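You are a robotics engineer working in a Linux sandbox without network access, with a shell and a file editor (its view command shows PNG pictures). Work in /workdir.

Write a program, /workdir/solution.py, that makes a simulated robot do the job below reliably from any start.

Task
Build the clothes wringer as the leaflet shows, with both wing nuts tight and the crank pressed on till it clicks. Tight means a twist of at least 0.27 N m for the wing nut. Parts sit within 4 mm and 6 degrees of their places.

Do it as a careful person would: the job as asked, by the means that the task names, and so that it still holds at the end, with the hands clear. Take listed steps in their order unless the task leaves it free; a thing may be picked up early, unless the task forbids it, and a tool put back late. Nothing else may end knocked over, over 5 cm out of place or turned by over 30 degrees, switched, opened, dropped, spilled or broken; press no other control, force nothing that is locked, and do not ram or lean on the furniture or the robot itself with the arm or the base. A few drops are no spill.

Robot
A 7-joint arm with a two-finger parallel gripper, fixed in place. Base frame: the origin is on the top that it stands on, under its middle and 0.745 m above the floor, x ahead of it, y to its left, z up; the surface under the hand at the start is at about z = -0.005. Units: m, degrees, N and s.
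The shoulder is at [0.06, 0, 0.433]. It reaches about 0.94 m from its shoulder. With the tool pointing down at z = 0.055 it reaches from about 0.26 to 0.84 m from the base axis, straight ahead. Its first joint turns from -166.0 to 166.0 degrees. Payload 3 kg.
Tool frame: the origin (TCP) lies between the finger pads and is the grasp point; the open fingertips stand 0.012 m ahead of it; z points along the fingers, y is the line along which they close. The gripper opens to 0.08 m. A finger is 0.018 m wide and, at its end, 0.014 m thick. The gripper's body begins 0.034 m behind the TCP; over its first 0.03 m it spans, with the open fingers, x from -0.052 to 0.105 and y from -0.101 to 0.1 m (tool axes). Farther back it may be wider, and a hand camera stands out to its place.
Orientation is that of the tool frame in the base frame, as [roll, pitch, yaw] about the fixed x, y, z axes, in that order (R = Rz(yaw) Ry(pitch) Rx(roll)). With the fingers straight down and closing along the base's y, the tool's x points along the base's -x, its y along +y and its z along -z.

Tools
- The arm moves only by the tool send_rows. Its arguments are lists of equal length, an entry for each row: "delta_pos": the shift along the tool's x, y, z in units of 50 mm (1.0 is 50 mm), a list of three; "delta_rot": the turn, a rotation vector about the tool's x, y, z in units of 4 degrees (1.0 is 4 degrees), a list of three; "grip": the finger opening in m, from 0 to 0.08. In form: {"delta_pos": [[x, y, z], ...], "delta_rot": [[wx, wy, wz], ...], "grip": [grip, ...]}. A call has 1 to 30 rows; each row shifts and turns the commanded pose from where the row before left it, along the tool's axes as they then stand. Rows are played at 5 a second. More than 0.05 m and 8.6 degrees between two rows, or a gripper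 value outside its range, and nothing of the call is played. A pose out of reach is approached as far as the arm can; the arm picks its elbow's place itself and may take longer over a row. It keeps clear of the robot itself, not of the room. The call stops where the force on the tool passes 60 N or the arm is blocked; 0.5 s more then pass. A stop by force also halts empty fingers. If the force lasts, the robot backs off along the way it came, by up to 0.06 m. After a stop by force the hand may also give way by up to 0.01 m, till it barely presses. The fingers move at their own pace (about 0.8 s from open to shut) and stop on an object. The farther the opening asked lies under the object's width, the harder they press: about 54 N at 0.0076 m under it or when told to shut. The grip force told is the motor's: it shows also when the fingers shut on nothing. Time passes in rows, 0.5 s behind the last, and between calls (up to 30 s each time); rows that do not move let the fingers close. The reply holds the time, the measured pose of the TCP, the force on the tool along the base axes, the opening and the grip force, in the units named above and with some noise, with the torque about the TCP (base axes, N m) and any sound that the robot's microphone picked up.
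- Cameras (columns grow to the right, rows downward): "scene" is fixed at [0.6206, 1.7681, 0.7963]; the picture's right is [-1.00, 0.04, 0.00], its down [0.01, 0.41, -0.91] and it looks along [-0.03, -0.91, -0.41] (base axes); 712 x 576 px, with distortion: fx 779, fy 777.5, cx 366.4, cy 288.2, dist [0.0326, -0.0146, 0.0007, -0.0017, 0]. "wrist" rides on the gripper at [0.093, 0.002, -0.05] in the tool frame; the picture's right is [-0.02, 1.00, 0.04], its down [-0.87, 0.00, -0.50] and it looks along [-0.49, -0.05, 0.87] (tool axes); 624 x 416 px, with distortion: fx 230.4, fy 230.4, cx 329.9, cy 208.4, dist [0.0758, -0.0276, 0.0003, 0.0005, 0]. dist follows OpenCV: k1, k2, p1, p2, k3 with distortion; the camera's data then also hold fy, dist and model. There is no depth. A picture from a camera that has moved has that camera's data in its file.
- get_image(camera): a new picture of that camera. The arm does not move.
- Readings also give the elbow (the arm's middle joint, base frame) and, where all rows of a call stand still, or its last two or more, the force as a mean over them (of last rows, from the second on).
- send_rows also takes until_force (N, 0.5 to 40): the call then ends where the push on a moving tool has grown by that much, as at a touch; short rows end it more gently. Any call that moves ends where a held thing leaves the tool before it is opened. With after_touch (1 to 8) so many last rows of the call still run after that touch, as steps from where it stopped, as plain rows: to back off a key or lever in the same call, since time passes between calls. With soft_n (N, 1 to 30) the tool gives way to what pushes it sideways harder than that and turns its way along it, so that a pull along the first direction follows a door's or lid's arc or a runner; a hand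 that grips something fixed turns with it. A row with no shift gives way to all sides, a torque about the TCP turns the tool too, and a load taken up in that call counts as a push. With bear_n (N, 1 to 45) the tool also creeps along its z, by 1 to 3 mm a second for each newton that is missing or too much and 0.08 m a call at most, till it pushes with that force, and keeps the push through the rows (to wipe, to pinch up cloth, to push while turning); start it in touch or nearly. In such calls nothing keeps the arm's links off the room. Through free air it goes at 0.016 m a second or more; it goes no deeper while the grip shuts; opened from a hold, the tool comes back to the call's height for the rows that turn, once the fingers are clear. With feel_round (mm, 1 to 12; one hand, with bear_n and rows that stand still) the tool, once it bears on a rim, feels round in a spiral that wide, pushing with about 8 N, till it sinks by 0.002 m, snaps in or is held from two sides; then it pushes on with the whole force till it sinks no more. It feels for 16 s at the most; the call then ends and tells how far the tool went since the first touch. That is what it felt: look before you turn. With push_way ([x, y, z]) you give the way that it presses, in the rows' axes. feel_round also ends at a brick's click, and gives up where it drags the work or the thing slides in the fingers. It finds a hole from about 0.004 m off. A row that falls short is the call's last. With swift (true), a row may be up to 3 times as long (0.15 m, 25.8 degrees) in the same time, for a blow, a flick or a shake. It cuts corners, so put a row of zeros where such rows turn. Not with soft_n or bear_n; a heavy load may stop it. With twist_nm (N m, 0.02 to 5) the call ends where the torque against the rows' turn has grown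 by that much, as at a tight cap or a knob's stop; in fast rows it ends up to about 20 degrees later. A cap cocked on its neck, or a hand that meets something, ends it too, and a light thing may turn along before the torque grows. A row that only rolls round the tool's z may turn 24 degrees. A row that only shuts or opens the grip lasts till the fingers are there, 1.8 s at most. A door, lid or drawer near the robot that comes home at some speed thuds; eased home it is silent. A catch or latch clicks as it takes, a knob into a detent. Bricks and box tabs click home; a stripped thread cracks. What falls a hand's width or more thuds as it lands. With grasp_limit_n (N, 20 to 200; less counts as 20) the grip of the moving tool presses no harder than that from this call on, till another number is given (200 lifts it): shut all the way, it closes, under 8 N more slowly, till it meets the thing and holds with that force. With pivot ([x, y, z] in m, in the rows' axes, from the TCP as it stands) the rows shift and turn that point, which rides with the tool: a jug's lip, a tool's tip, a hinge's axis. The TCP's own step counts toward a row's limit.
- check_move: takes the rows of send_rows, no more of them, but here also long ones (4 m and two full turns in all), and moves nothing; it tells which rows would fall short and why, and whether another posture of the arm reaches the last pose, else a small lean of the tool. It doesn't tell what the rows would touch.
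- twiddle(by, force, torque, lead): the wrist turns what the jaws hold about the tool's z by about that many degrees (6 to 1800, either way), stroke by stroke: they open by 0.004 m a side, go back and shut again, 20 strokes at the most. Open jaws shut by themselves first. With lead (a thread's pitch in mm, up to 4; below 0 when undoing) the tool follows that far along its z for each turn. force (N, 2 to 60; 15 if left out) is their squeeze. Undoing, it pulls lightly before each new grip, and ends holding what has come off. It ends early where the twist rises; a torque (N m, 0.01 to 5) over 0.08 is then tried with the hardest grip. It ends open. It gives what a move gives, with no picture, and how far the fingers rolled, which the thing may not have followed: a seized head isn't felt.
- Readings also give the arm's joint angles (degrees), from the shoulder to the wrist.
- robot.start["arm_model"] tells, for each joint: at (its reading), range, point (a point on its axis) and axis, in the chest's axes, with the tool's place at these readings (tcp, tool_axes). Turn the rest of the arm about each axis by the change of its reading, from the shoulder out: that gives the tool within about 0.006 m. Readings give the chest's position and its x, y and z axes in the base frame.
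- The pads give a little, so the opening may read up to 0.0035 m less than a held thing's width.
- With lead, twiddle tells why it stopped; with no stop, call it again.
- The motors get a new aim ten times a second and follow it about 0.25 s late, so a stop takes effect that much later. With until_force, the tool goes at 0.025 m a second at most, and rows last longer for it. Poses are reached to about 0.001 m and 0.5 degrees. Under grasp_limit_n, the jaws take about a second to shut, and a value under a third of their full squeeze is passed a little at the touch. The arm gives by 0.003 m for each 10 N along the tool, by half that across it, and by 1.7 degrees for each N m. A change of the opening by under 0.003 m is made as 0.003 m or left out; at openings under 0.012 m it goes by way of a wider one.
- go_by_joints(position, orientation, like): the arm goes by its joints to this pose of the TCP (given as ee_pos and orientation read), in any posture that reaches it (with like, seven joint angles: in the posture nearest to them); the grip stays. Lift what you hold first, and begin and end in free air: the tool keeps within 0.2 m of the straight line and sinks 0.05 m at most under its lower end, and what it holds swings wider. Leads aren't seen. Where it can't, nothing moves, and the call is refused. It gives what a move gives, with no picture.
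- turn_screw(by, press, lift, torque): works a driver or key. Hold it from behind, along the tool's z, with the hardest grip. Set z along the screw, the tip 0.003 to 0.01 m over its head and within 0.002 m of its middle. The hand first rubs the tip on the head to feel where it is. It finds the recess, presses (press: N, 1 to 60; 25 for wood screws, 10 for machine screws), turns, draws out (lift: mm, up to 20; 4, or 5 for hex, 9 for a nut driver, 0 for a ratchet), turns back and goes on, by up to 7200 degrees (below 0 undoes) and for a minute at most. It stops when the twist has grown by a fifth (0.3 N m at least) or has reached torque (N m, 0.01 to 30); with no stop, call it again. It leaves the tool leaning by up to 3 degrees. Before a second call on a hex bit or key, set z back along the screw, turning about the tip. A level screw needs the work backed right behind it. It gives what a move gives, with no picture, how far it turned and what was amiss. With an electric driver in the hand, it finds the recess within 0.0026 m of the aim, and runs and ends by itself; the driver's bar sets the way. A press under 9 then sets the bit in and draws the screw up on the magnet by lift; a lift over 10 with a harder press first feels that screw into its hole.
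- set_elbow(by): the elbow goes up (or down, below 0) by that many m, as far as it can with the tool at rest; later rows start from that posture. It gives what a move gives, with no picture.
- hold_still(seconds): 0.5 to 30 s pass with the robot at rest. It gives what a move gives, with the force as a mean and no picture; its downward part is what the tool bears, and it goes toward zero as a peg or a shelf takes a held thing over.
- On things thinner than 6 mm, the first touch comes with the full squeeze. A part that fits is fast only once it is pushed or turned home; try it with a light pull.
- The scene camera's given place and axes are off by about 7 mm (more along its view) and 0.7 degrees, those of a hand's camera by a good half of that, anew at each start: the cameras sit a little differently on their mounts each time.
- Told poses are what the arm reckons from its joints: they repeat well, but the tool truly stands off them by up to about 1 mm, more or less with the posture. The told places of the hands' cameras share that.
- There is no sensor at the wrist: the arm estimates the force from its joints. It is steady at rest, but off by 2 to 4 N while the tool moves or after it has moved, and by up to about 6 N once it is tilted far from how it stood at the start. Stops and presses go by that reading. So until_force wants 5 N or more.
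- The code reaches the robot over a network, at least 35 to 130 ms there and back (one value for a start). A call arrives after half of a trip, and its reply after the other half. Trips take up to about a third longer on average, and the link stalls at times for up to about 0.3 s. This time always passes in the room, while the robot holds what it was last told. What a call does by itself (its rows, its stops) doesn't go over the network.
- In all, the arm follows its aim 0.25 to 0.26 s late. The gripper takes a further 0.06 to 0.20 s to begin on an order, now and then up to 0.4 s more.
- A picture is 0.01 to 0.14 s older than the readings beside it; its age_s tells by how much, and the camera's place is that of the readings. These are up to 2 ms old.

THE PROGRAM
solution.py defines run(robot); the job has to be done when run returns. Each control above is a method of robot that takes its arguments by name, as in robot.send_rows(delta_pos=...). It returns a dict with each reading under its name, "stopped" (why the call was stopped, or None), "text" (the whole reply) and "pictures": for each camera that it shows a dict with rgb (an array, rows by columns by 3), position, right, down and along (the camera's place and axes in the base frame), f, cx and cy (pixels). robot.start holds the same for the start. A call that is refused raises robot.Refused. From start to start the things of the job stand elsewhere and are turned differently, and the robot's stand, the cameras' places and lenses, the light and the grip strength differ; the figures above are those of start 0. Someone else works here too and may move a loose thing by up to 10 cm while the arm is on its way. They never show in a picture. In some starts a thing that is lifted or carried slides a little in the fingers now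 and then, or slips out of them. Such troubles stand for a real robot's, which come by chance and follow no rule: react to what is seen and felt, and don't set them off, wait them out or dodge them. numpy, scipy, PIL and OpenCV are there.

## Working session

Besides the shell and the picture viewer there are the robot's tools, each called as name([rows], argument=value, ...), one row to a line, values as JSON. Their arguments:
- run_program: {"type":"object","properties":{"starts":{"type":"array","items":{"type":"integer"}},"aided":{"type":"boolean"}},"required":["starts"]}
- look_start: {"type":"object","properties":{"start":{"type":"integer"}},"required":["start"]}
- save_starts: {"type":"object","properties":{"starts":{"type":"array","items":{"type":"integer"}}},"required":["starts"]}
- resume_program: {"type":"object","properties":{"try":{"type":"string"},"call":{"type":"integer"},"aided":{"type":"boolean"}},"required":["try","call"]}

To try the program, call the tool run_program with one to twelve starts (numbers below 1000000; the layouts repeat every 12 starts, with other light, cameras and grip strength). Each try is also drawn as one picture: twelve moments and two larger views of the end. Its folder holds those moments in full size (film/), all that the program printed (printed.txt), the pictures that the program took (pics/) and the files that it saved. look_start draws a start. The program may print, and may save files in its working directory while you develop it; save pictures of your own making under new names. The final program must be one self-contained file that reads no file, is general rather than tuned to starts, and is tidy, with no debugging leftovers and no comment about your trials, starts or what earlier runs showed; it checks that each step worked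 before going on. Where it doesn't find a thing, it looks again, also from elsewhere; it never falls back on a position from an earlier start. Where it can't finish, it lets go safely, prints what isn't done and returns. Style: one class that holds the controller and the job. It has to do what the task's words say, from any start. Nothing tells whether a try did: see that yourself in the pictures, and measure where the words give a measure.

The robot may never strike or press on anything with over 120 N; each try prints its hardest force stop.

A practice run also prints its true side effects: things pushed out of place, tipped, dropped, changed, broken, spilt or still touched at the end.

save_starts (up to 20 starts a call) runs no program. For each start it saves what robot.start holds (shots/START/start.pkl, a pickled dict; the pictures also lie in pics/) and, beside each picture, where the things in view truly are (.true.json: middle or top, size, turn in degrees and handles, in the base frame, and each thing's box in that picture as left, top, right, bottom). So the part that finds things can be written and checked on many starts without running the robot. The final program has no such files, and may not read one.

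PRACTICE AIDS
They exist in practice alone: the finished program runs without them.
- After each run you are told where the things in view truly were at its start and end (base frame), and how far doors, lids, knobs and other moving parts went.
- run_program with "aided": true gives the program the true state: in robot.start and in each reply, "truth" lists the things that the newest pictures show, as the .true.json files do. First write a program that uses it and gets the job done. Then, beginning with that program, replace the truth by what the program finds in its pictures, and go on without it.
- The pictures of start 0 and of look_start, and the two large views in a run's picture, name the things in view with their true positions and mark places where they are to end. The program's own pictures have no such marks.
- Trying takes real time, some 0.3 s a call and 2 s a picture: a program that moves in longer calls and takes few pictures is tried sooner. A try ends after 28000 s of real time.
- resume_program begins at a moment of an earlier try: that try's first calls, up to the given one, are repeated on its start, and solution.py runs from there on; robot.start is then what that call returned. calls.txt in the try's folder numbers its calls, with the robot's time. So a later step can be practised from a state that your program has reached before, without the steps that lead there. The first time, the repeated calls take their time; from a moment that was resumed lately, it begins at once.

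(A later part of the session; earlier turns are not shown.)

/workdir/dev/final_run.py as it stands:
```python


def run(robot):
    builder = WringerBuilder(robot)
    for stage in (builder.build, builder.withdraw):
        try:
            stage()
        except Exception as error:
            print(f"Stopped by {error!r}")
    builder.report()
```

```bash
cd /workdir && grep -n "    def " solution.py | awk -F'def ' '{print $1 $2}' | cut -c1-110 | head -220; cat mk.sh final.sh; ls src
```

```text
373:    add(centre, closing, approach, width, depths, pitches, cost=0.0, roll=0.0, squares=False, **traits):
382:    add_by_tips(point, under, closing, down, width, leans, cost, **traits):
799:    fitted(T):
883:    __init__(self, robot):
908:    note(self, reply):
914:    grip_holds(self):
926:    posture(self, T):
942:    lean_and_heading(self, T):
953:    between(self, A, B, step, swivel):
965:    play(self, poses, **options):
985:    move(self, *goals, step=0.04, swivel=8.0, rest=0):
996:    steer(self, goal, step=0.004, rest=1, **options):
1001:    feel(self, goal, force, step=0.004):
1010:    set_grip(self, opening, **options):
1014:    picture(self):
1022:    stance(self, x, y, z, heading, pitch=0.0):
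1028:    spot(self, x, y, z):
1032:    set_scene(self, frame):
1047:    approach_frame(self, attempt):
1049:        over(place):
1062:    find_frame(self, attempt):
1078:    pushed_frame(self, views):
1087:    pushed_wringer(self, views):
1099:    follow_frame(self):
1110:    look_from(self, stances):
1114:    balance(self, view):
1129:    scenery(self, but=None):
1134:    explained(self, kind, view, others):
1141:    likely_places(self, kind, views, others, count):
1169:    merit(self, kind, T, views, others):
1186:    settle(self, kind, T, views, others):
1191:        height(P, *things):
1206:    plausible(self, kind, T, others):
1215:    fit_at(self, kind, place, views, others):
1217:        worth(T):
1235:    enough(self, kind):
1239:    search(self, kind, views):
1241:        doubt(T):
1255:    look_round(self, place, height, count=4):
1257:        lowest(heading):
1271:    look_into_frame(self, place):
1276:    lose(self, part, surely=True):
1285:    lose_fallen(self, part):
1290:    review(self, views, but=None):
1306:    refit(self, part, T, views):
1314:    confirm(self, part, T, views):
1329:    examine(self, part):
1336:    hunt(self, kind=None):
1342:        seek(views):
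1364:    loose(self, kind):
1370:    hand(self, T, opening):
1375:    obstacles(self, but=None):
1378:    strain(self, T):
1385:    crowding(self, T, opening, things):
1401:    housing_room(self, T):
1409:    room(self, T):
1416:    way_out(self, T):
1431:    route(self, start, end):
1450:    get_free(self):
1458:    unfold(self):
1469:    travel(self, goal):
1481:    seat_goals(self, seat):
1487:    berths(self, part, things):
1510:    berth_goals(self, kind, T, cost):
1526:    appraise(self, grasp, option, things):
1541:    plan(self, part, goals, things, berths=()):
1588:    plan_step(self, seat):
1600:    plan_aside(self, part, *away_from):
1610:    plan_pinch(self, part):
1639:    plan_clearing(self, part):
1647:    within_reach(self, kind, T, things):
1652:    plan_drag(self, part):
1654:        clear(way):
1658:        drawback(way):
1662:        possible(T):
1683:    plan_next(self, seat):
1689:    seats(self):
1691:        seat(name, T, entry, drops=(0,), tilts=(0,)):
1714:    inspect(self, plan):
1738:    onto_batten(self, part):
1747:    take(self, plan):
1775:    draw_in(self, goal):
1777:        far_and_free(T):
1785:    check_hold(self):
1791:        worth(T):
1819:    in_plain_view(self, T):
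1824:    bite(self, goal):
1830:    lower(self, end, out):
1838:    insert(self, goal, out):
1861:    misfit(self, kind, T, goal):
1867:    carry(self, goal):
1878:    last_stop(self, goal, poised):
1885:    deliver(self, goal, firm):
1920:    set_down(self, places=()):
1931:    let_go(self, tilted=False):
1941:    press_on(self, seat):
1943:        short():
1946:        clicked():
1960:    see_seated(self, part, seat, views):
1977:    check_seat(self, part, seat):
1996:    tap_down(self, seat):
2004:    fell_home(self, part, seat):
2017:    drag(self, part):
2035:    carry_out(self, plan):
2054:    snug(self):
2069:    tighten(self, part):
2109:    make_way(self, seat):
2119:    fit(self, seat):
2142:    survey(self):
2153:    withdraw(self):
2160:    build(self):
2168:    report(self):
#!/bin/bash
# mk.sh [run file] [resume state]
cd /workdir; cat src/*.py dev/devlib.py dev/${1:-run_main}.py > solution.py; [ -n "$2" ] && ls /workdir/runs/$2/states/$(printf %04d $3).pkl > dev/resume.txt; python -c "import ast;ast.parse(open('solution.py').read())"
#!/bin/bash
cd /workdir; cat src/*.py dev/final_run.py | grep -v '# DEV$' > solution.py; python -c "import ast;ast.parse(open('solution.py').read())"; grep -n "log(\"\|DEV\|show(" solution.py; wc -l solution.py; awk 'length>130' solution.py | wc -l
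a_geom.py
b_shapes.py
b_tkinds.py
c_vision.py
d_find.py
e_arm.py
f_see.py
g_plan.py
h_act.py
```

```bash
cd /workdir && cat runs/064_start402/pics/003_wrist.json | head -40; sed -n 1745,2186p solution.py
```

```text
{"position": [0.3943, 0.3479, 0.3106], "right": [0.9438, 0.3294, 0.0271], "down": [0.2115, -0.6648, 0.7166], "along": [0.2541, -0.6705, -0.6971], "f": 180.7, "cx": 315.8, "cy": 203.3, "fy": 181.0, "dist": [0.0587, -0.0124, -0.0007, -0.0008, 0], "model": "radial", "age_s": 0.032}        return shift(across * np.clip(under.mean(0) @ across, -2.5 * MM, 2.5 * MM))

    def take(self, plan):
        """Grasps a part from over it and lifts it; tells whether it is in the hand."""
        part, grasp, start = plan.part, plan.grasp, self.tool
        part.confirmed = False
        at, gentle = self.onto_batten(part) @ plan.T @ grasp.G, part.kind.name in ("pan", "washer") or not grasp.firm
        self.steer(backed(at, self.tool[2, 3] - at[2, 3] - 12 * MM), step=0.008, rest=0)
        for height in (14, 3) if outward(at).any() else (3,):
            self.feel(backed(at, height * MM), 9)
        left = self.feel(at, 9)
        if left < 2.5 * MM:
            if grasp.grounded:
                self.steer(raised(at, -7 * MM), step=MM / 2, until_force=5)
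            self.set_grip(0, grasp_limit_n=30 if gentle else 200)
            slip = inverse(self.tool) @ plan.T @ grasp.G
            pinched = not grasp.firm and self.opening > min(6 * MM, *part.kind.solid.half)
            if pinched or abs(self.opening - grasp.width) < 4.5 * MM:
                self.held, self.width, self.askew, part.felt = part, self.opening, False, False
                self.hold = pose(rotation(rotvec(slip) * EY), slip[:3, 3] * [1, 0, 1]) @ inverse(grasp.H)
                self.steer(raised(self.tool, 0.015 if outward(at).any() else 0.025), step=0.008, rest=0)
                self.draw_in(plan.goal.T)
                return self.held is not None
            part.felt, part.kind.rests = self.opening > MM, part.kind.falls
            self.set_grip(plan.opening)
        self.shunned.append(at)
        self.steer(start, step=0.01)
        self.examine(part)
        return False

    def draw_in(self, goal):
        """Starts a part that was taken far out on its way low over the table, where it can't tumble out of reach."""
        def far_and_free(T):
            return self.held and norm(T[:2, 3]) > 0.74 and self.strain(T) < np.inf and self.room(T) >= FREE_AIR

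        way = unit((goal - self.aim)[:3, 3] * [1, 1, 0])
        low = list(takewhile(far_and_free, (shift((way * k + EZ) * 0.015) @ self.aim for k in range(10))))
        if len(low) > 3:
            self.move(low[0], low[-1], step=0.02)

    def check_hold(self):
        """Looks at the part in the hand; tells whether it still sits as it did. A spring is too slight to be judged so.

        That it has slid down must fit the picture clearly better than that it hasn't, and a slide aside or a wide turn
        better again. A part that fits in no way is askew.
        """
        def worth(T):
            return support(s, T, [view], others) - 0.1 * ramp(turn_between(unspun(kind, T, was), was), 12, 36)

        kind, s = self.held.kind, self.held.kind.solid
        if kind.name == "spring" or not self.in_plain_view(self.tool):
            return True
        view = self.picture()
        view.free = ~view.blind
        others, was = self.hand(view.tool, self.opening)[1:] + self.scenery(self.held), view.tool @ self.hold
        axes, to_beat, found = swing(view.tool[:3, 2], -backward(view.tool)) @ view.tool, 0.2, was
        pitches = np.arange(-9, 10) * (1.5 if kind.large else 5)
        for down, aside, slide in ((0, 0, 0.1), (8, 1, 2), (6, 9, 2))[:2 + (kind.name == "guide")]:
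            shifts = np.array([axes[:3, :3] @ [x, 0, z] for x in range(-aside, aside + 1) for z in range(down + 1)])
            starts = [view.tool @ about(3 * MM * EZ, turn(EY, a)) @ self.hold for a in (pitches if down else [0])]
            rough = sorted((best_shift(s, T, [view], shifts * MM, 2, others, 100) for T in starts), key=lambda f: -f[0])
            slack = (axes, (0.1, 0.1, slide, 0.3, 4 * slide, 0.3))
            fits = [refine(s, T, [view], (4, 3, 2, 1.3, 0.9, 0.6), others, slack)
                    for T in [was] + [T for _, T in rough[:4]]]
            score, T = max(((worth(T), T) for T in fits), key=lambda f: f[0])
            if score > to_beat:
                to_beat, found = score + 0.11, unspun(kind, T, was)
        slid = np.linalg.norm(apply(found, s.corners) - apply(was, s.corners), axis=1).max()
        self.askew |= found is was
        if slid < max(1.5 * MM, 0.025 * s.radius):
            return not self.askew
        self.hold = inverse(view.tool) @ found
        return False

    def in_plain_view(self, T):
        """Whether the camera would see the held part with the tool at T."""
        points = apply(T @ self.hold, self.held.kind.solid.points)
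        return unblocked(Record(T=T @ self.mount), points, self.scenery(self.held)).mean() > 0.8

    def bite(self, goal):
        """How far past the rim of its guides a part has to sink to be surely in them; a tilted one binds early."""
        if goal.tilt:
            return MM / np.tan(np.radians(goal.tilt))
        return 3 * MM if goal.seat.kind.name == "spring" else 6 * MM

    def lower(self, end, out):
        """Moves the tool against a direction to a pose, or till the held part is stopped; gives the way left."""
        for force in (7, 9):
            arrived = not self.held or self.steer(end, step=0.003, until_force=force)
            if arrived or (self.tool - end)[:3, 3] @ out < 3 * MM:
                break
        return (self.tool - end)[:3, 3] @ out

    def insert(self, goal, out):
        """Lowers the held part into its guides, trying to the sides if it meets their rim; tells whether it is in."""
        kind, depth, beyond = self.held.kind, goal.seat.entry - goal.drop, MM * (goal.drop == 0)
        rings = ((0, 1), (1.2, 6), (2.4, 10))[:2 + goal.seat.missed]
        asides = [swing(EZ, out)[:3, :3] @ turn(EZ, a)[:3, 0] * radius * MM for radius, count in rings
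                  for a in np.arange(count) * 360 / count]
        end = goal.T @ inverse(self.hold)
        self.steer(shift(out * (depth + 7 * MM)) @ end)
        for aside in asides:
            self.steer(shift(out * (depth + 3 * MM) + aside) @ end)
            left = self.lower(shift(aside - out * beyond) @ end, out) - beyond
            if self.askew:
                return False
            inside = left < max(2.5 * MM, depth - self.bite(goal))
            steady = not (kind.large or not inside and not aside.any()) or self.check_hold()
            if inside and (steady or self.misfit(kind, self.tool @ self.hold, goal.T) < 5 * MM):
                return True
            self.steer(shift(out * (depth + (3 if steady else 14) * MM - left)) @ self.tool)
            if not steady:
                return False
        goal.seat.missed = True
        return False

    def misfit(self, kind, T, goal):
        """How far a part at pose T is, at its worst point, from lying as it would at the goal."""
        corners = kind.solid.corners
        return min(np.linalg.norm(apply(unspun(kind, P, goal), corners) - apply(goal, corners), axis=1).max()
                   for P in lookalikes(kind, T))

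    def carry(self, goal):
        """Takes the held part to a tool pose; a small one goes round the front of the frame rather than across it."""
        x, y, _ = apply(inverse(self.frame), np.linspace(self.tool[:3, 3], goal[:3, 3])).T
        across = np.mean((np.abs(x) < 0.14) & (y > -0.085) & (y < 0.06)) * np.hypot(np.ptp(x), np.ptp(y))
        for along in np.clip(x[[0, -1]], -0.18, 0.18) if across > 0.12 and not self.held.kind.large else ():
            stops = (pose(goal[:3, :3], np.r_[apply(self.frame, [along, -0.14, 0])[:2], z]) for z in HEIGHTS[2:])
            stop = next((T for T in stops if self.strain(T) < 9 and self.room(T) >= FREE_AIR), None)
            if stop is None or not self.travel(stop):
                break
        return not self.askew and self.travel(goal)

    def last_stop(self, goal, poised):
        """Where the hold is checked before a part goes down. The shelf comes in low from the front, since the gap
        behind its pins would swallow it."""
        if goal.seat and self.held.kind.name == "shelf":
            return shift(-0.05 * self.frame[:3, 1]) @ poised
        return poised if self.in_plain_view(poised) else self.way_out(poised)

    def deliver(self, goal, firm):
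        """Brings the held part to the goal or, failing that, to a free place; gives the goal that it has reached."""
        part, kind = self.held, self.held.kind
        for attempt in range(7):
            out = goal.T[:3, 2] if goal.seat and kind.name == "crank" else EZ
            over, hold = 14 * MM + (goal.seat.entry - goal.drop if goal.seat else 0), self.hold
            poised = shift(out * over) @ goal.T @ inverse(hold)
            stop = self.last_stop(goal, poised)
            arrived = stop is not None and not self.askew and self.carry(stop) and not self.askew
            steady = arrived and (not firm or self.check_hold())
            if steady and stop is not poised:
                arrived = steady = self.feel(poised, 10) < 3 * MM and not self.askew
            if steady:
                if not goal.seat:
                    self.lower(raised(goal.T, -MM) @ inverse(hold), EZ)
                if (not goal.seat or self.insert(goal, out)) and not self.askew:
                    return goal
            if goal.seat and not arrived and self.reply["stopped"] and not self.askew:
                goal.seat.missed = True
                self.follow_frame()
            if not self.held or self.askew and not goal.seat:
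                break
            slid = hold is not self.hold
            if not slid and not self.askew:
                self.shunned.append(goal.T @ inverse(hold))
            again = attempt < 4 and not self.askew and (not arrived or slid and not (goal.seat and kind.name == "bar"))
            goals = again and (self.seat_goals(goal.seat) if goal.seat else self.berth_goals(kind, goal.rest, 0))
            plan = goals and self.plan(part, goals, self.obstacles(part)) or self.plan_aside(part)
            if not plan:
                break
            goal = plan.goal
        if self.held:
            self.set_down([] if goal.seat else [goal.T])
        return None

    def set_down(self, places=()):
        """Sets the held part down by touch, at one of the poses or else where it was taken from."""
        part = self.held
        for T in [raised(P @ inverse(self.hold), up) for P in [*places, part.T] for up in (0.04, 0.08)]:
            if not self.held or self.travel(T):
                break
        self.lower(raised(self.tool, self.floors[0] - self.tool[2, 3]), EZ)
        if self.held:
            self.let_go()
            self.lose_fallen(part)

    def let_go(self, tilted=False):
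        """Opens the fingers a little and draws them off; a tilted part gets a tap on its high edge, lest it wedge."""
        self.held.T, self.held = self.tool @ self.hold, None
        self.set_grip(self.opening + LET_GO + MM)
        here, downhill = self.tool, -9 * np.sign(self.tool[2, 1])
        for y, z in ((0, -10), (downhill, -10), (downhill, 0), (downhill, -10)) if tilted else ():
            self.feel(here @ at_mm(0, y, z), 8)
        away = self.way_out(self.aim)
        self.steer(self.aim @ at_mm(0, 0, -35) if away is None else away, step=0.006)

    def press_on(self, seat):
        """Pushes the held crank along its shaft until it clicks, then draws the rollers back to the middle."""
        def short():
            return (self.tool @ self.hold - seat.T)[:3, 3] @ out

        def clicked():
            return "snap" in self.heard or "click" in self.heard

        out, pushes = seat.T[:3, 2], []
        while self.held and len(pushes) < 30 and short() > -8 * MM and not (pushes and pushes[-1] - min(pushes) > 14):
            last, stride = clicked(), out * max(MM, short() / 2)
            self.play([shift(-stride * k / 4) @ self.aim for k in (1, 2, 3, 4, 4, 4)])
            pushes.append(self.reply["ft_force"] @ out)
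            if last:
                break
        for _ in range(2):
            self.steer(shift(-out * short()) @ self.tool, step=MM)
        return clicked()

    def see_seated(self, part, seat, views):
        """The support and pose of a part that was let go on its way into a seat."""
        kind, s, others = part.kind, part.kind.solid, self.scenery(part)
        goal = min(lookalikes(kind, seat.T), key=lambda T: turn_between(T, part.T))
        if kind.name in ("nut", "crank"):
            starts = [goal @ turn(EZ, a) for a in range(0, 180 if kind.name == "nut" else 360, 6)]
            shifts = np.arange(-9, 9, 0.5)[:, None] * MM * goal[:3, 2]
        else:
            starts = [goal, pose(part.T[:3, :3], goal[:3, 3])]
            shifts = np.arange(-MM, seat.entry + 3 * MM, MM / 2)[:, None] * EZ
        rough = sorted((best_shift(s, T, views, shifts, 1, others, 100) for T in starts), key=lambda f: -f[0])
        fits = [refine(s, T, views, (2, 1.3, 0.9, 0.6), others, (goal, (0.5, 0.5, 1, 1, 1, 3)))
                for T in [goal] + [T for _, T in rough[:2]]]
        scores = [support(s, T, views, others) for T in fits]
        best = 0 if scores[0] > 0.85 * max(scores) and len(starts) == 2 else int(np.argmax(scores))
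        return scores[best], fits[best]

    def check_seat(self, part, seat):
        """Looks whether a part sits in its seat, and notes where it is. The shelf's lines are easily mimicked."""
        views, margin = [self.picture()], 0.2 * (part.kind.name == "shelf")
        if self.pushed_frame(views) is not None:
            self.follow_frame()
        for least, more in ((0.33, 2), (SEEN, 0)):
            score, T = self.see_seated(part, seat, views)
            off = norm(apply(T, part.kind.solid.middle * EZ) - apply(seat.T, part.kind.solid.middle * EZ))
            if score > least + margin and off < 3.7 * MM and abs(T[:3, 2] @ seat.T[:3, 2]) > np.cos(np.radians(6)):
                part.T, part.seat = T if part.kind.name in ("nut", "crank") else seat.T, seat
                return True
            if more:
                views += self.look_round(seat.T[:3, 3], 60, more)
        part.T = T
        if score < 0.3 + margin:
            part.kind.rests, part.kind.fallen = part.kind.falls, True
            self.lose(part)
        return False

    def tap_down(self, seat):
        """Runs the fingertips down a stud, on which a washer may hang cocked."""
        self.set_grip(13 * MM)
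        low = min((T @ turn(EY, 180) @ at_mm(0, 0, -17) for T in lookalikes(seat.kind, seat.T)), key=self.strain)
        if self.travel(over := raised(low, seat.entry + 8 * MM)):
            self.feel(low, 10, step=0.002)
            self.steer(over)

    def fell_home(self, part, seat):
        """Whether a part that was lost at a seat has dropped into it rather than beside it."""
        lost_there = part.T is None and part.near is not None and norm(part.near[:2] - seat.T[:2, 3]) < 0.045
        if not lost_there or part.kind.name == "crank":
            return False
        self.hunt()
        if part.T is not None:
            return False
        if part.kind.name == "washer":
            self.tap_down(seat)
        part.T = seat.T
        return self.check_seat(part, seat)

    def drag(self, part):
        """Draws a part that can't be grasped where it lies to a better place; tells whether that could be tried."""
        plan = self.plan_drag(part)
        if not plan:
            return False
        on, way = plan
        self.set_grip(0)
        if not self.travel(raised(on, 0.012)):
            return False
        self.shunned.append(on)
        self.steer(raised(on, min(-5 * MM, self.floors[1] + 20 * MM - on[2, 3])), step=MM, until_force=6)
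        pressed = raised(self.aim, -6 * MM)
        self.play([pressed] * 3)
        self.play(self.between(pressed, shift(way) @ pressed, 0.004, 3), until_force=25)
        self.steer(raised(self.tool, 0.03), step=0.008)
        self.lose_fallen(part)
        return True

    def carry_out(self, plan):
        """Makes a planned move; tells whether it has filled a seat."""
        goal = self.inspect(plan) and self.take(plan) and self.deliver(plan.goal, plan.grasp.firm)
        if not goal:
            return False
        fast = not (goal.seat and plan.part.kind.name == "crank") or self.press_on(goal.seat)
        if self.held is None:
            return False
        self.let_go(bool(goal.seat and goal.tilt))
        if not goal.seat:
            plan.part.T = goal.rest
            if not plan.grasp.firm:
                self.shunned.append(goal.T @ plan.grasp.H)
            if plan.goal.seat and plan.goal.seat.missed:
                self.follow_frame()
        return bool(goal.seat) and fast and self.check_seat(plan.part, goal.seat)

    # ------------------------------------------------------------ the wing nuts

    def snug(self):
        """Turns on in small steps to learn whether a nut has come home, and tightens it if so.

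        The torque readings are coarse, so the last few are averaged and their mean on the free thread is taken off.
        """
        twists = []
        for _ in range(40):
            self.play([self.aim @ turn(EZ, 1.5)] * 3)
            twists.append(self.reply["moment"][2] - np.mean(self.idle_twists))
            if len(twists) > 1 and min(twists[-2:]) > 1.5 * TIGHT or sum(twists[-4:]) / 4 > TIGHT:
                return True
            if len(twists) > 9 and np.mean(twists[-6:]) < TIGHT / 5:
                break
        return False

    def tighten(self, part):
        """Runs a wing nut down its stud in half turns until it is tight; tells whether it is."""
        seat, pitch = part.seat, 1.5 * self.scale * MM
        home = self.frame[2, 3] + (POST_TOP + BAR_THICK + 3) * self.scale * MM
        wide, hub = 46 * self.scale * MM, part.kind.grasps[0].G
        upright = pose(swing(part.T[:3, 2], EZ)[:3, :3] @ part.T[:3, :3], np.r_[seat.T[:2, 3], max(part.T[2, 3], home)])
        at = min((T @ hub for T in lookalikes(part.kind, upright)), key=lambda T: abs(self.posture(T).roll + 45))
        self.grip = wide
        if not (self.travel(raised(at, 0.03)) and self.steer(raised(at, 0.01)) and self.steer(at, until_force=12)):
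            return False
        tight, sweep = False, 90 - self.posture(at).roll
        for _ in range(22):
            self.set_grip(0, grasp_limit_n=200)
            left = at[2, 3] - hub[2, 3] - home
            count, sink = int(np.ceil(sweep / (15 if left > 2 * pitch else 6))), min(pitch * sweep / 360, left)
            shares = np.arange(1, count + 1) / count
            turned = self.play([raised(self.aim, -sink * u) @ turn(EZ, sweep * u) for u in shares], twist_nm=0.45)
            if turned and (left > 2 * pitch or self.reply["moment"][2] < np.mean(self.idle_twists) + 0.3):
                self.idle_twists.append(self.reply["moment"][2])
            else:
                tight = self.snug()
            self.aim = self.tool
            self.set_grip(wide)
            if tight:
                break
            here = pose(swing(self.tool[:3, 2], -EZ)[:3, :3] @ self.tool[:3, :3], at[:3, 3] - EZ * sink)
            back = 180 * (self.posture(here).roll > 30)
            at = here @ turn(EZ, -back)
            self.play([here @ turn(EZ, -back * k / 8) for k in range(9)])
            self.steer(at)
            sweep = 90 - self.posture(at).roll
        self.steer(raised(self.tool, 0.035), step=0.008)
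        views = [self.picture()]
        if self.pushed_frame(views) is not None:
            self.follow_frame()
        part.T = self.see_seated(part, seat, views)[1]
        return tight and part.T[2, 3] < home + 2 * MM and "crack" not in self.heard

    # ------------------------------------------------------------ the job

    def make_way(self, seat):
        """Moves aside the loose parts that filling a seat would hem in."""
        for part in self.parts:
            if part.kind is not seat.kind and not part.seat and part.T is not None:
                things = self.obstacles(part)
                if (gap((part.kind.solid, part.T), self.stand, 0.1) < 0.1
                        and not self.within_reach(part.kind, part.T, things + [(seat.kind.solid, seat.T)])
                        and (plan := self.plan_aside(part))):
                    self.carry_out(plan)

    def fit(self, seat):
        """Does one step of the leaflet; tells whether it worked."""
        self.make_way(seat)
        stuck = 0
        for _ in range(32):
            self.hunt(seat.kind)
            plan, self.heard = self.plan_step(seat), ""
            if not plan:
                for part in self.loose(seat.kind):
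                    if not part.confirmed:
                        self.examine(part)
                plan = self.plan_next(seat)
            if plan and (self.carry_out(plan) or plan.part.kind is seat.kind and self.fell_home(plan.part, seat)):
                return seat.kind.name != "nut" or self.tighten(plan.part) or self.tighten(plan.part)
            if not plan:
                stuck += 1
                if stuck > 5:
                    break
                for part in self.loose(seat.kind):
                    if not self.drag(part):
                        self.lose(part)
        return False

    def survey(self):
        """Finds the frame and the parts of the kit; tells whether the frame was found."""
        views = next(filter(None, map(self.find_frame, range(6))), None)
        if views:
            self.steps = self.seats()
            self.parts = [Record(kind=kind, T=None, seat=None, near=None, felt=False, confirmed=False, sought=False)
                          for kind in self.kinds.values() for _ in range(kind.count)]
            for kind in self.kinds.values():
                self.search(kind, views)
        return bool(views)

    def withdraw(self):
        """Lets go of what is held and takes the hand clear of the work."""
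        if self.held:
            self.set_down()
        if self.site is not None:
            self.travel(self.stance(220, -100, 320, 250))

    def build(self):
        """Does the leaflet's steps in their order, as far as they work."""
        if self.survey():
            for seat in self.steps:
                seat.done = self.fit(seat)
                if not seat.done:
                    break

    def report(self):
        """Prints how far the job has come."""
        left = [seat.kind.name for seat in self.steps if not seat.done]
        if not self.steps:
            print("Not done: the wringer's frame wasn't found, so nothing is fitted.")
        elif left:
            print("Not done: still to be fitted are", ", ".join(left))
        else:
            print("The wringer is built: both wing nuts are tight and the crank has clicked on.")


def run(robot):
    builder = WringerBuilder(robot)
    for stage in (builder.build, builder.withdraw):
        try:
            stage()
        except Exception as error:
            print(f"Stopped by {error!r}")
    builder.report()
```

```bash
cd /workdir && cat dev/run_main.py; wc -l dev/devlib.py; sed -n 1,140p dev/devlib.py
```

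```text
def run(robot):
    b, label = restore(robot)
    try:
        if label is None:
            b.survey()
            log('missing', [p.kind.name for p in b.parts if p.T is None])
        for n, seat in enumerate(b.steps):
            if not seat.done:
                checkpoint(b, n)
                seat.done = b.fit(seat)
                if not seat.done: print('FAILED', n, seat.kind.name); break
        checkpoint(b, 18)
        b.withdraw()
    except Exception:
        log(traceback.format_exc()); print(traceback.format_exc()[-500:])
80 dev/devlib.py


import pickle, time, os, json, traceback, glob
np.set_printoptions(precision=1, suppress=True, linewidth=250)
_T0 = time.time()
_N = [0]
_LAST = [10**9, 0]
_TILES = []
_B = [None]
_INJECT = [0]
_RNG = [None]
_NM = {'drip pan': 'pan', 'top bar': 'bar', 'feed shelf': 'shelf', 'bearing fork': 'fork', 'pressure block': 'block', 'cloth guide': 'guide', 'coil spring': 'spring', 'steel washer': 'washer', 'wringer crank': 'crank'}
def log(*a):
    with open('log.txt', 'a') as f: print(*[round(float(x), 4) if isinstance(x, (float, np.floating)) else x for x in a], file=f)
def keep_shot(picture, b):
    os.makedirs('shots', exist_ok=True); _N[0] += 1
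    p = dict(picture); p['rgb'] = cv2.imencode('.png', p['rgb'])[1]
    pickle.dump(dict(pic=p, tool=b.tool, opening=b.opening, q=b.joints, lens=b.lens, mount=b.mount, frame=b.frame, site=b.site, scale=b.scale, truth=b.robot.truth,
                     parts=[(q.kind.name, q.T, bool(q.seat)) for q in b.parts], held=b.held and b.held.kind.name, hold=b.hold), open(f'shots/{_N[0]:03d}.pkl', 'wb'))
    log('  shot', _N[0], 'call', b.robot.calls, 'real', round(time.time() - _T0), 'cpu', round(time.process_time()), 'sim', b.reply['time'])
    return _N[0]
def true_error(b, kind, T):
    """estimate minus truth, frame axes"""
    c = apply(T, kind.solid.middle)
    found = [(norm(c - t['centre']), t) for t in b.robot.truth or [] if _NM.get(t['name'], t['name']) == kind.name]
    if not found: return ''
    t = min(found, key=lambda f: f[0])[1]
    return f"TRUE{(c - t['centre']) @ b.frame[:3, :3] / MM} tilt {t.get('tilt')}"
def describe(b, q):
    def d(T): return f"l{angle(T[:3, 2], -EZ):.0f} h{(b.lean_and_heading(T)[1] - np.degrees(np.arctan2(b.frame[1, 0], b.frame[0, 0]))) % 360:.0f}"
    return f"moves {getattr(q, 'moves', 1)} cost {q.cost:.1f} at {apply(inverse(b.frame), q.T[:3, 3]) / MM} up {q.T[2, :3]} {d(q.T @ q.grasp.G)} > {d(q.goal.T @ q.grasp.H)} drop {q.goal.drop / MM:.0f} w{q.grasp.width / MM:.0f} G{q.grasp.G[:3, 3] / MM} {'' if q.grasp.firm else 'PINCH'}"
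def show(b, views, kind, T, size=240):
    for v in views:
        c = apply(T, kind.solid.middle); uv = project(v, c); r = min(230, (kind.solid.radius * 1.1 + .014) * v.f / max(.02, (c - v.T[:3, 3]) @ v.T[:3, 2])); z = size / (2 * r)
        uv = np.clip(uv, 0, [624, 416]); M = np.array([[-z, 0, size / 2 + uv[0] * z], [0, -z, size / 2 + uv[1] * z]])
        im = (255 * (cv2.warpAffine(v.rgb, M, (size, size), flags=cv2.INTER_CUBIC) / 255.) ** .8).astype(np.uint8)
        for p in outline(kind.solid, T, v, [b.stand])[1] @ M[:, :2].T + M[:, 2]: cv2.circle(im, tuple((p * 16).astype(int)), 8, (255, 0, 255), -1, cv2.LINE_AA, 4)
        cv2.putText(im, f'{v.id}', (2, 12), 0, .45, (255, 255, 0), 1); os.makedirs('tiles', exist_ok=True); _TILES.append(0)
        cv2.imwrite(f'tiles/{len(_TILES):03d}_{v.id:03d}.png', im[..., ::-1])
WringerBuilder.where = lambda self: (apply(inverse(self.frame), self.tool[:3, 3]) / MM).round(1) if getattr(self, 'frame', None) is not None else self.tool[:3, 3]
class Counted:
    def __init__(self, robot): self.inner, self.calls, self.truth, self.start, self.Refused = robot, 0, None, robot.start, robot.Refused
    def __getattr__(self, name):
        def call(**k):
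            if self.calls - _LAST[0] > _LAST[1]: _LAST[0] = 10**9; raise RuntimeError('step cap')
            b = _B[0]; drop = False
            if _INJECT[0] and name == 'send_rows' and b and b.held and set(k) == {'delta_pos', 'delta_rot', 'grip'} and np.abs(k['delta_pos']).max() > 0.3:
                if not hasattr(b.held, 'fate'): b.held.fate = _RNG[0].uniform(0.04, 0.4) if _RNG[0].random() < _INJECT[0] else 1e9
                way = np.cumsum(np.linalg.norm(k['delta_pos'], axis=1) * 0.05)
                if way[-1] > b.held.fate:
                    n = int(np.argmax(way > b.held.fate)) + 1; drop = True; b.held.fate = 1e9
                    k = {a: list(v[:n]) for a, v in k.items()}; k['grip'][-1] = min(0.08, b.opening + 0.012)
                else: b.held.fate -= way[-1]
            self.calls += 1; r = getattr(self.inner, name)(**k)
            if drop:
                self.calls += 1; r = dict(self.inner.send_rows(delta_pos=[[0, 0, 0]] * 4, delta_rot=[[0, 0, 0]] * 4, grip=k['grip'][-1:] * 2 + [0, 0])); r['stopped'] = 'left the tool'
                log('INJECT', (apply(inverse(b.frame), r['ee_pos']) / MM).astype(int).tolist())
            if r.get('truth'): self.truth = r['truth']['things'] if isinstance(r['truth'], dict) else r['truth']
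            extra = [l for l in r['text'].split('\n') if 'sound' in l.lower() or 'hear' in l.lower()]
            if extra: log('SOUND', self.calls, extra)
            return r
        return call
def checkpoint(b, label):
    _B[0] = b; _RNG[0] = _RNG[0] or np.random.default_rng(int(abs(b.site[0, 3]) * 1e6))
    os.makedirs('states', exist_ok=True); r, b.robot = b.robot, None; _LAST[:] = r.calls, 330 if label in (12, 13) and not _INJECT[0] else 200
    keep = {k: b.__dict__.pop(k) for k in ('survey',) if k in b.__dict__}
    pickle.dump((b.__dict__, r.calls, label), open(f'states/{r.calls:04d}.pkl', 'wb')); b.robot = r; b.__dict__.update(keep)
    log('== CHECK', label, 'call', r.calls, 'real', round(time.time() - _T0), 'cpu', round(time.process_time()), 'sim', b.reply['time'])
def restore(robot):
    """The builder, fresh or as it was at the resumed moment."""
    robot = Counted(robot)
    if robot.start.get('time', 1) == 0: return WringerBuilder(robot), None
    state, robot.calls, label = pickle.load(open(open('/workdir/dev/resume.txt').read().strip(), 'rb'))
    b = WringerBuilder.__new__(WringerBuilder); b.__dict__.update(state); b.robot = robot; F = b.frame; b.set_scene(b.site); b.frame = F; b.fixed[2] = b.stand = (b.stand[0], F)
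    for p in b.parts + b.steps: p.kind = b.kinds[p.kind.name]
    for p in b.parts: p.felt = p.confirmed = False
    b.body = solid([b.palm.pieces[0] / MM], step=50); b.doubted = []
    if norm(b.tool[:3, 3] - robot.start['ee_pos']) > .005: b.note(robot.hold_still(seconds=.5)); b.aim = b.tool; b.grip = min(b.opening, .08)
    log('resumed', label, robot.calls, robot.start.get('ee_pos'), b.tool[:3, 3].tolist())
    return b, label
```

```bash
cd /workdir && cat > /tmp/slips.py <<'E'
import glob, cv2, numpy as np
rows=[]
for d in sorted(glob.glob('runs/064_start*')):
    calls=[l.split() for l in open(d+'/calls.txt')]
    pics=sorted(glob.glob(d+'/pics/*_wrist.png'), key=lambda p:int(p.split('/')[-1].split('_')[0]))[1:]
    gi=[c for c in calls if c[-1]=='get_image']
    print(d,len(pics),len(gi), calls[-1])
    for c in calls:
        if c[-1]=='hold_still':
            k=sum(int(g[0])<int(c[0]) for g in gi)
            r=[]
            for j in (k-2,k-1,k,k+1):
                im=cv2.resize(cv2.imread(pics[j]),(390,260),interpolation=cv2.INTER_AREA)
                cv2.putText(im,f'{d[-3:]} slip@{c[0]} pic call {gi[j][0]}',(4,16),0,.5,(0,255,255),1)
                r.append(im)
            rows.append(np.hstack(r))
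cv2.imwrite('/tmp/slips_a.png',np.vstack(rows[:6]));cv2.imwrite('/tmp/slips_b.png',np.vstack(rows[6:]))
E
python /tmp/slips.py
```

```text
runs/064_start400 113 113 ['663', '1292.6', 's', 'send_rows']
runs/064_start401 121 121 ['627', '1239.8', 's', 'send_rows']
runs/064_start402 121 121 ['687', '1328.3', 's', 'send_rows']
runs/064_start403 123 123 ['731', '1412.8', 's', 'send_rows']
runs/064_start404 118 118 ['680', '1305.8', 's', 'send_rows']
runs/064_start405 105 105 ['626', '1244.5', 's', 'send_rows']
runs/064_start406 124 124 ['669', '1283.4', 's', 'send_rows']
runs/064_start407 133 133 ['698', '1354.8', 's', 'send_rows']
runs/064_start408 127 127 ['726', '1425.5', 's', 'send_rows']
runs/064_start409 118 118 ['631', '1192.0', 's', 'send_rows']
runs/064_start410 125 125 ['695', '1319.4', 's', 'send_rows']
runs/064_start411 146 146 ['767', '1474.2', 's', 'send_rows']
```

View /tmp/slips_a.png

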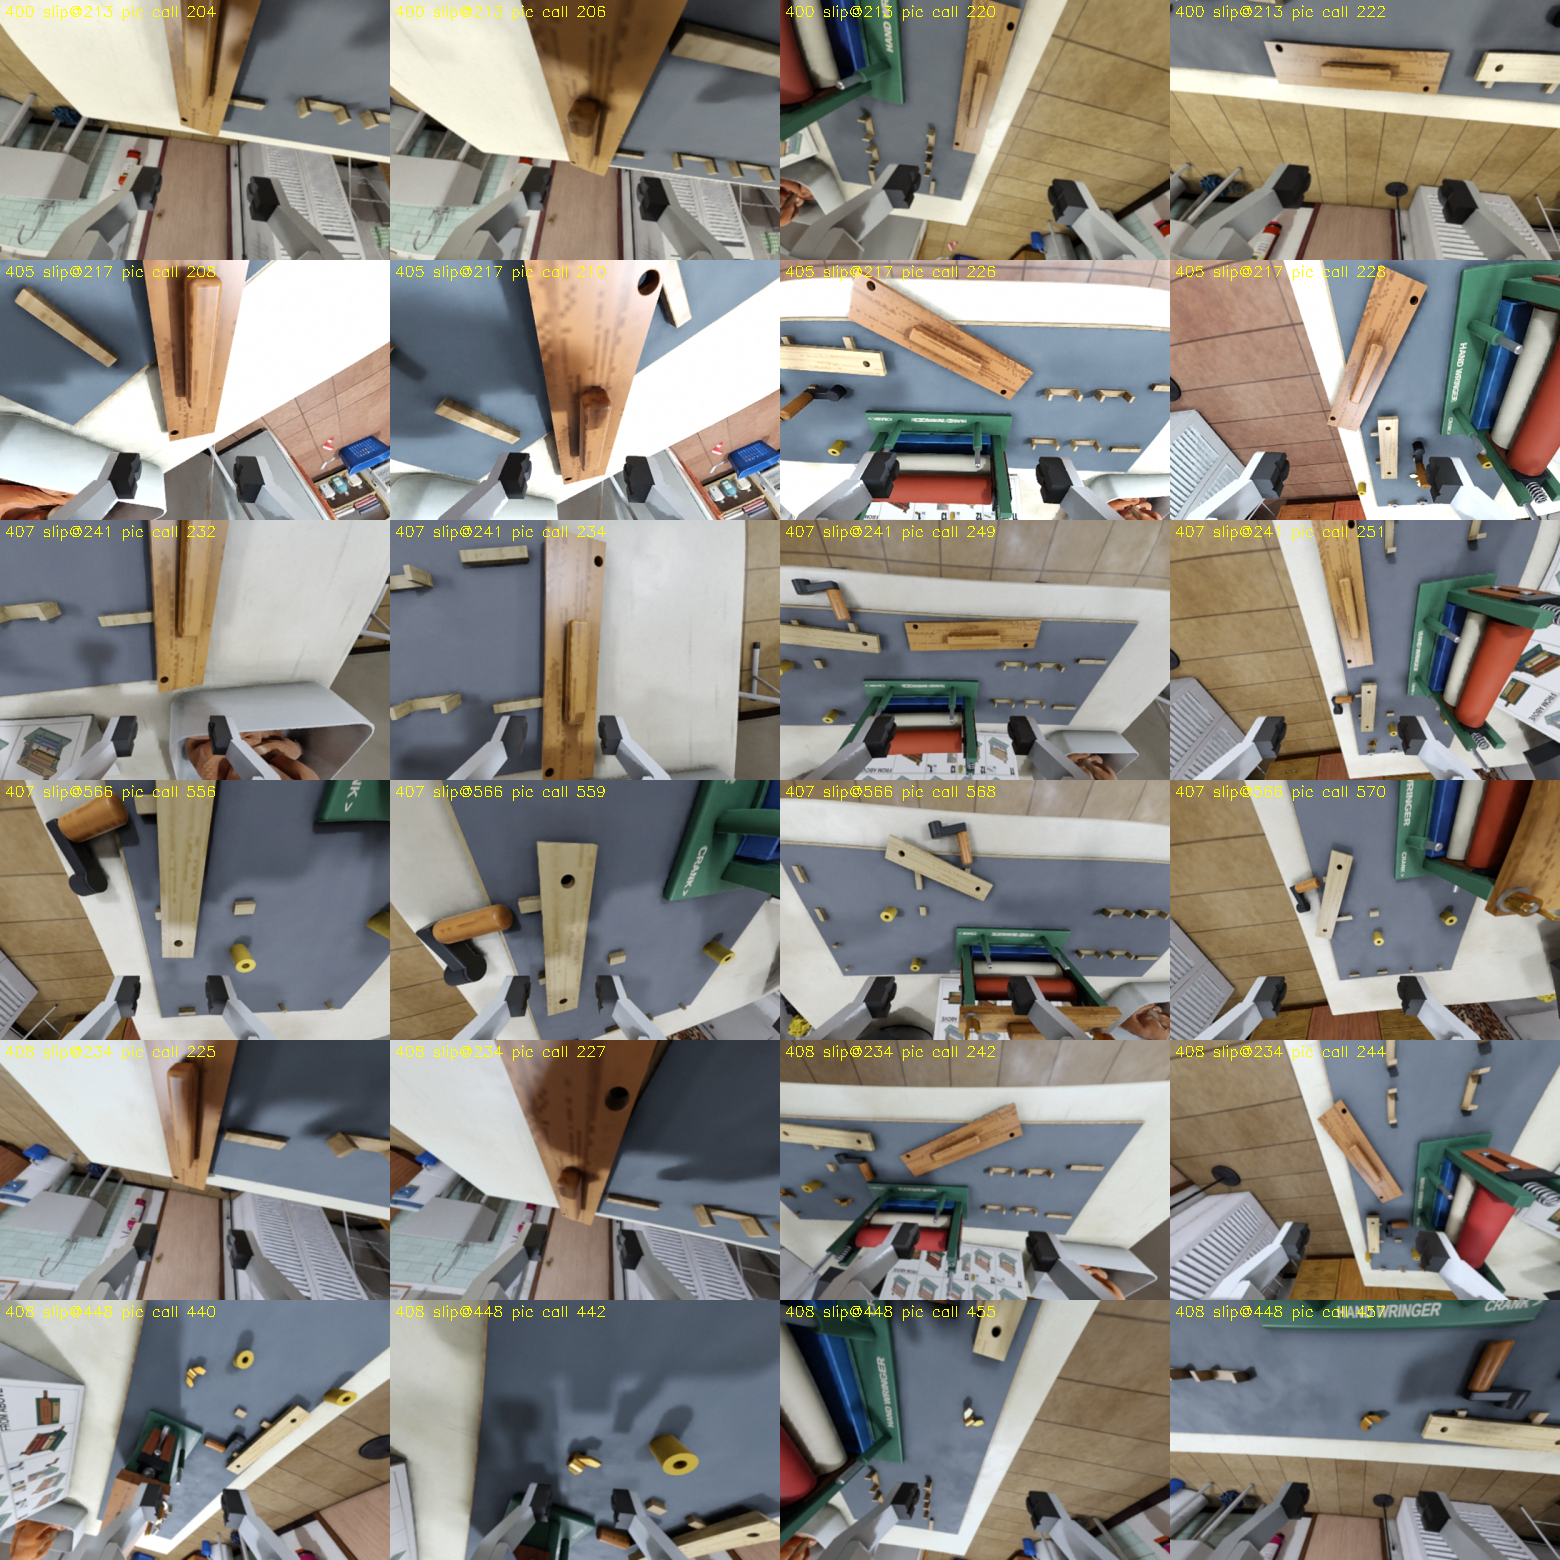

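View /tmp/slips_b.png

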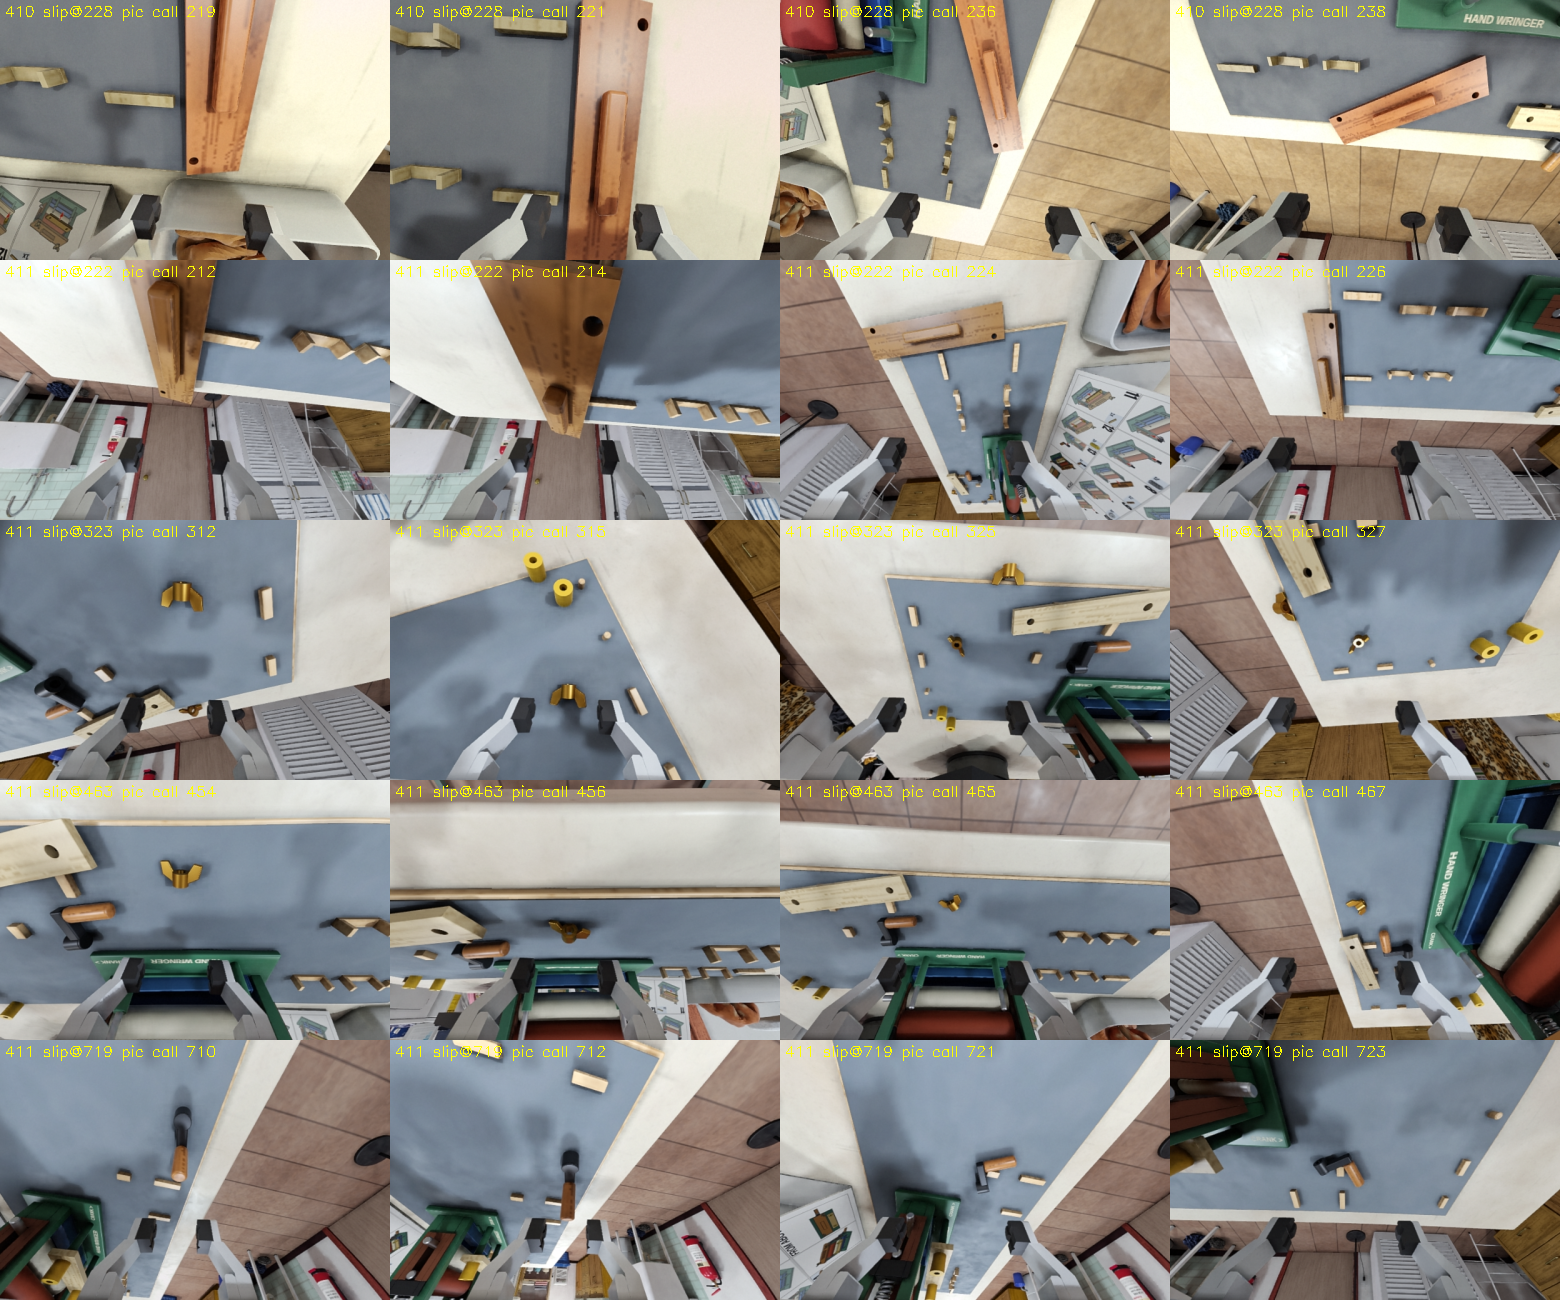

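```bash
cd /workdir && cat > /tmp/ends.py <<'E'
import glob, cv2, numpy as np
t=[];w=[]
for d in sorted(glob.glob('runs/064_start*')):
    im=cv2.imread(sorted(glob.glob(d+'/film/*.png'))[-1]); im0=cv2.imread(sorted(glob.glob(d+'/film/*.png'))[0])
    h=cv2.cvtColor(im,cv2.COLOR_BGR2HSV)
    red=(((h[...,0]<7)|(h[...,0]>170))&(h[...,1]>110)&(np.abs(im.astype(int)-im0).sum(2)>50)).astype(np.float32)
    y,x=np.unravel_index(cv2.blur(red,(41,11)).argmax(),red.shape)
    c=cv2.getRectSubPix(im,(200,170),(float(x),float(y)))
    c=cv2.resize(c,(400,340),interpolation=cv2.INTER_CUBIC); c=(255*(c/255.)**.7).astype(np.uint8)
    cv2.putText(c,d[-3:],(4,16),0,.6,(0,255,255),2); t.append(c)
    pics=sorted(glob.glob(d+'/pics/*_wrist.png'), key=lambda p:int(p.split('/')[-1].split('_')[0]))
    c=cv2.resize(cv2.imread(pics[-1]),(400,267),interpolation=cv2.INTER_AREA); cv2.putText(c,d[-3:],(4,16),0,.6,(0,255,255),2); w.append(c)
cv2.imwrite('/tmp/ends.png',np.vstack([np.hstack(t[i:i+4]) for i in (0,4,8)]))
E
python /tmp/ends.py
```

```text
(no output)
```

View /tmp/ends.png

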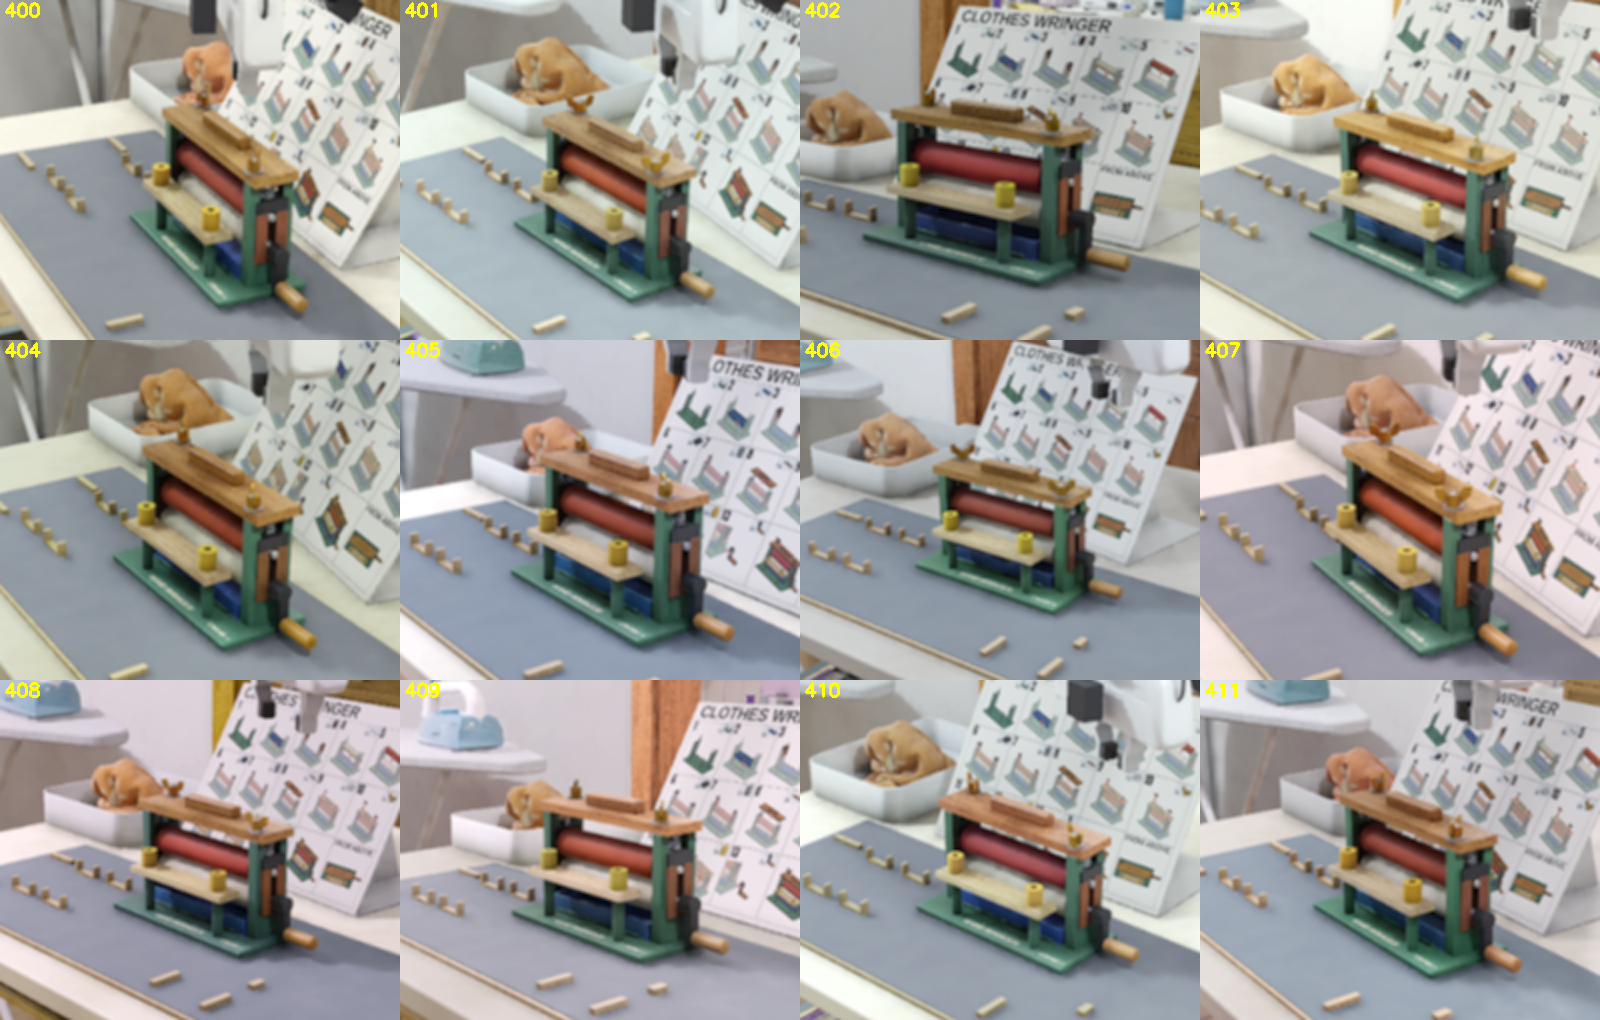

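```bash
cd /workdir && ./final.sh && cmp solution.py bak/solution_064.py && echo "src == final" && ./mk.sh run_main && wc -l solution.py && df -h . | tail -1
```

```text
2186 solution.py
0
src == final
2318 solution.py
/dev/vda        252G   17G   66G  20% /
```

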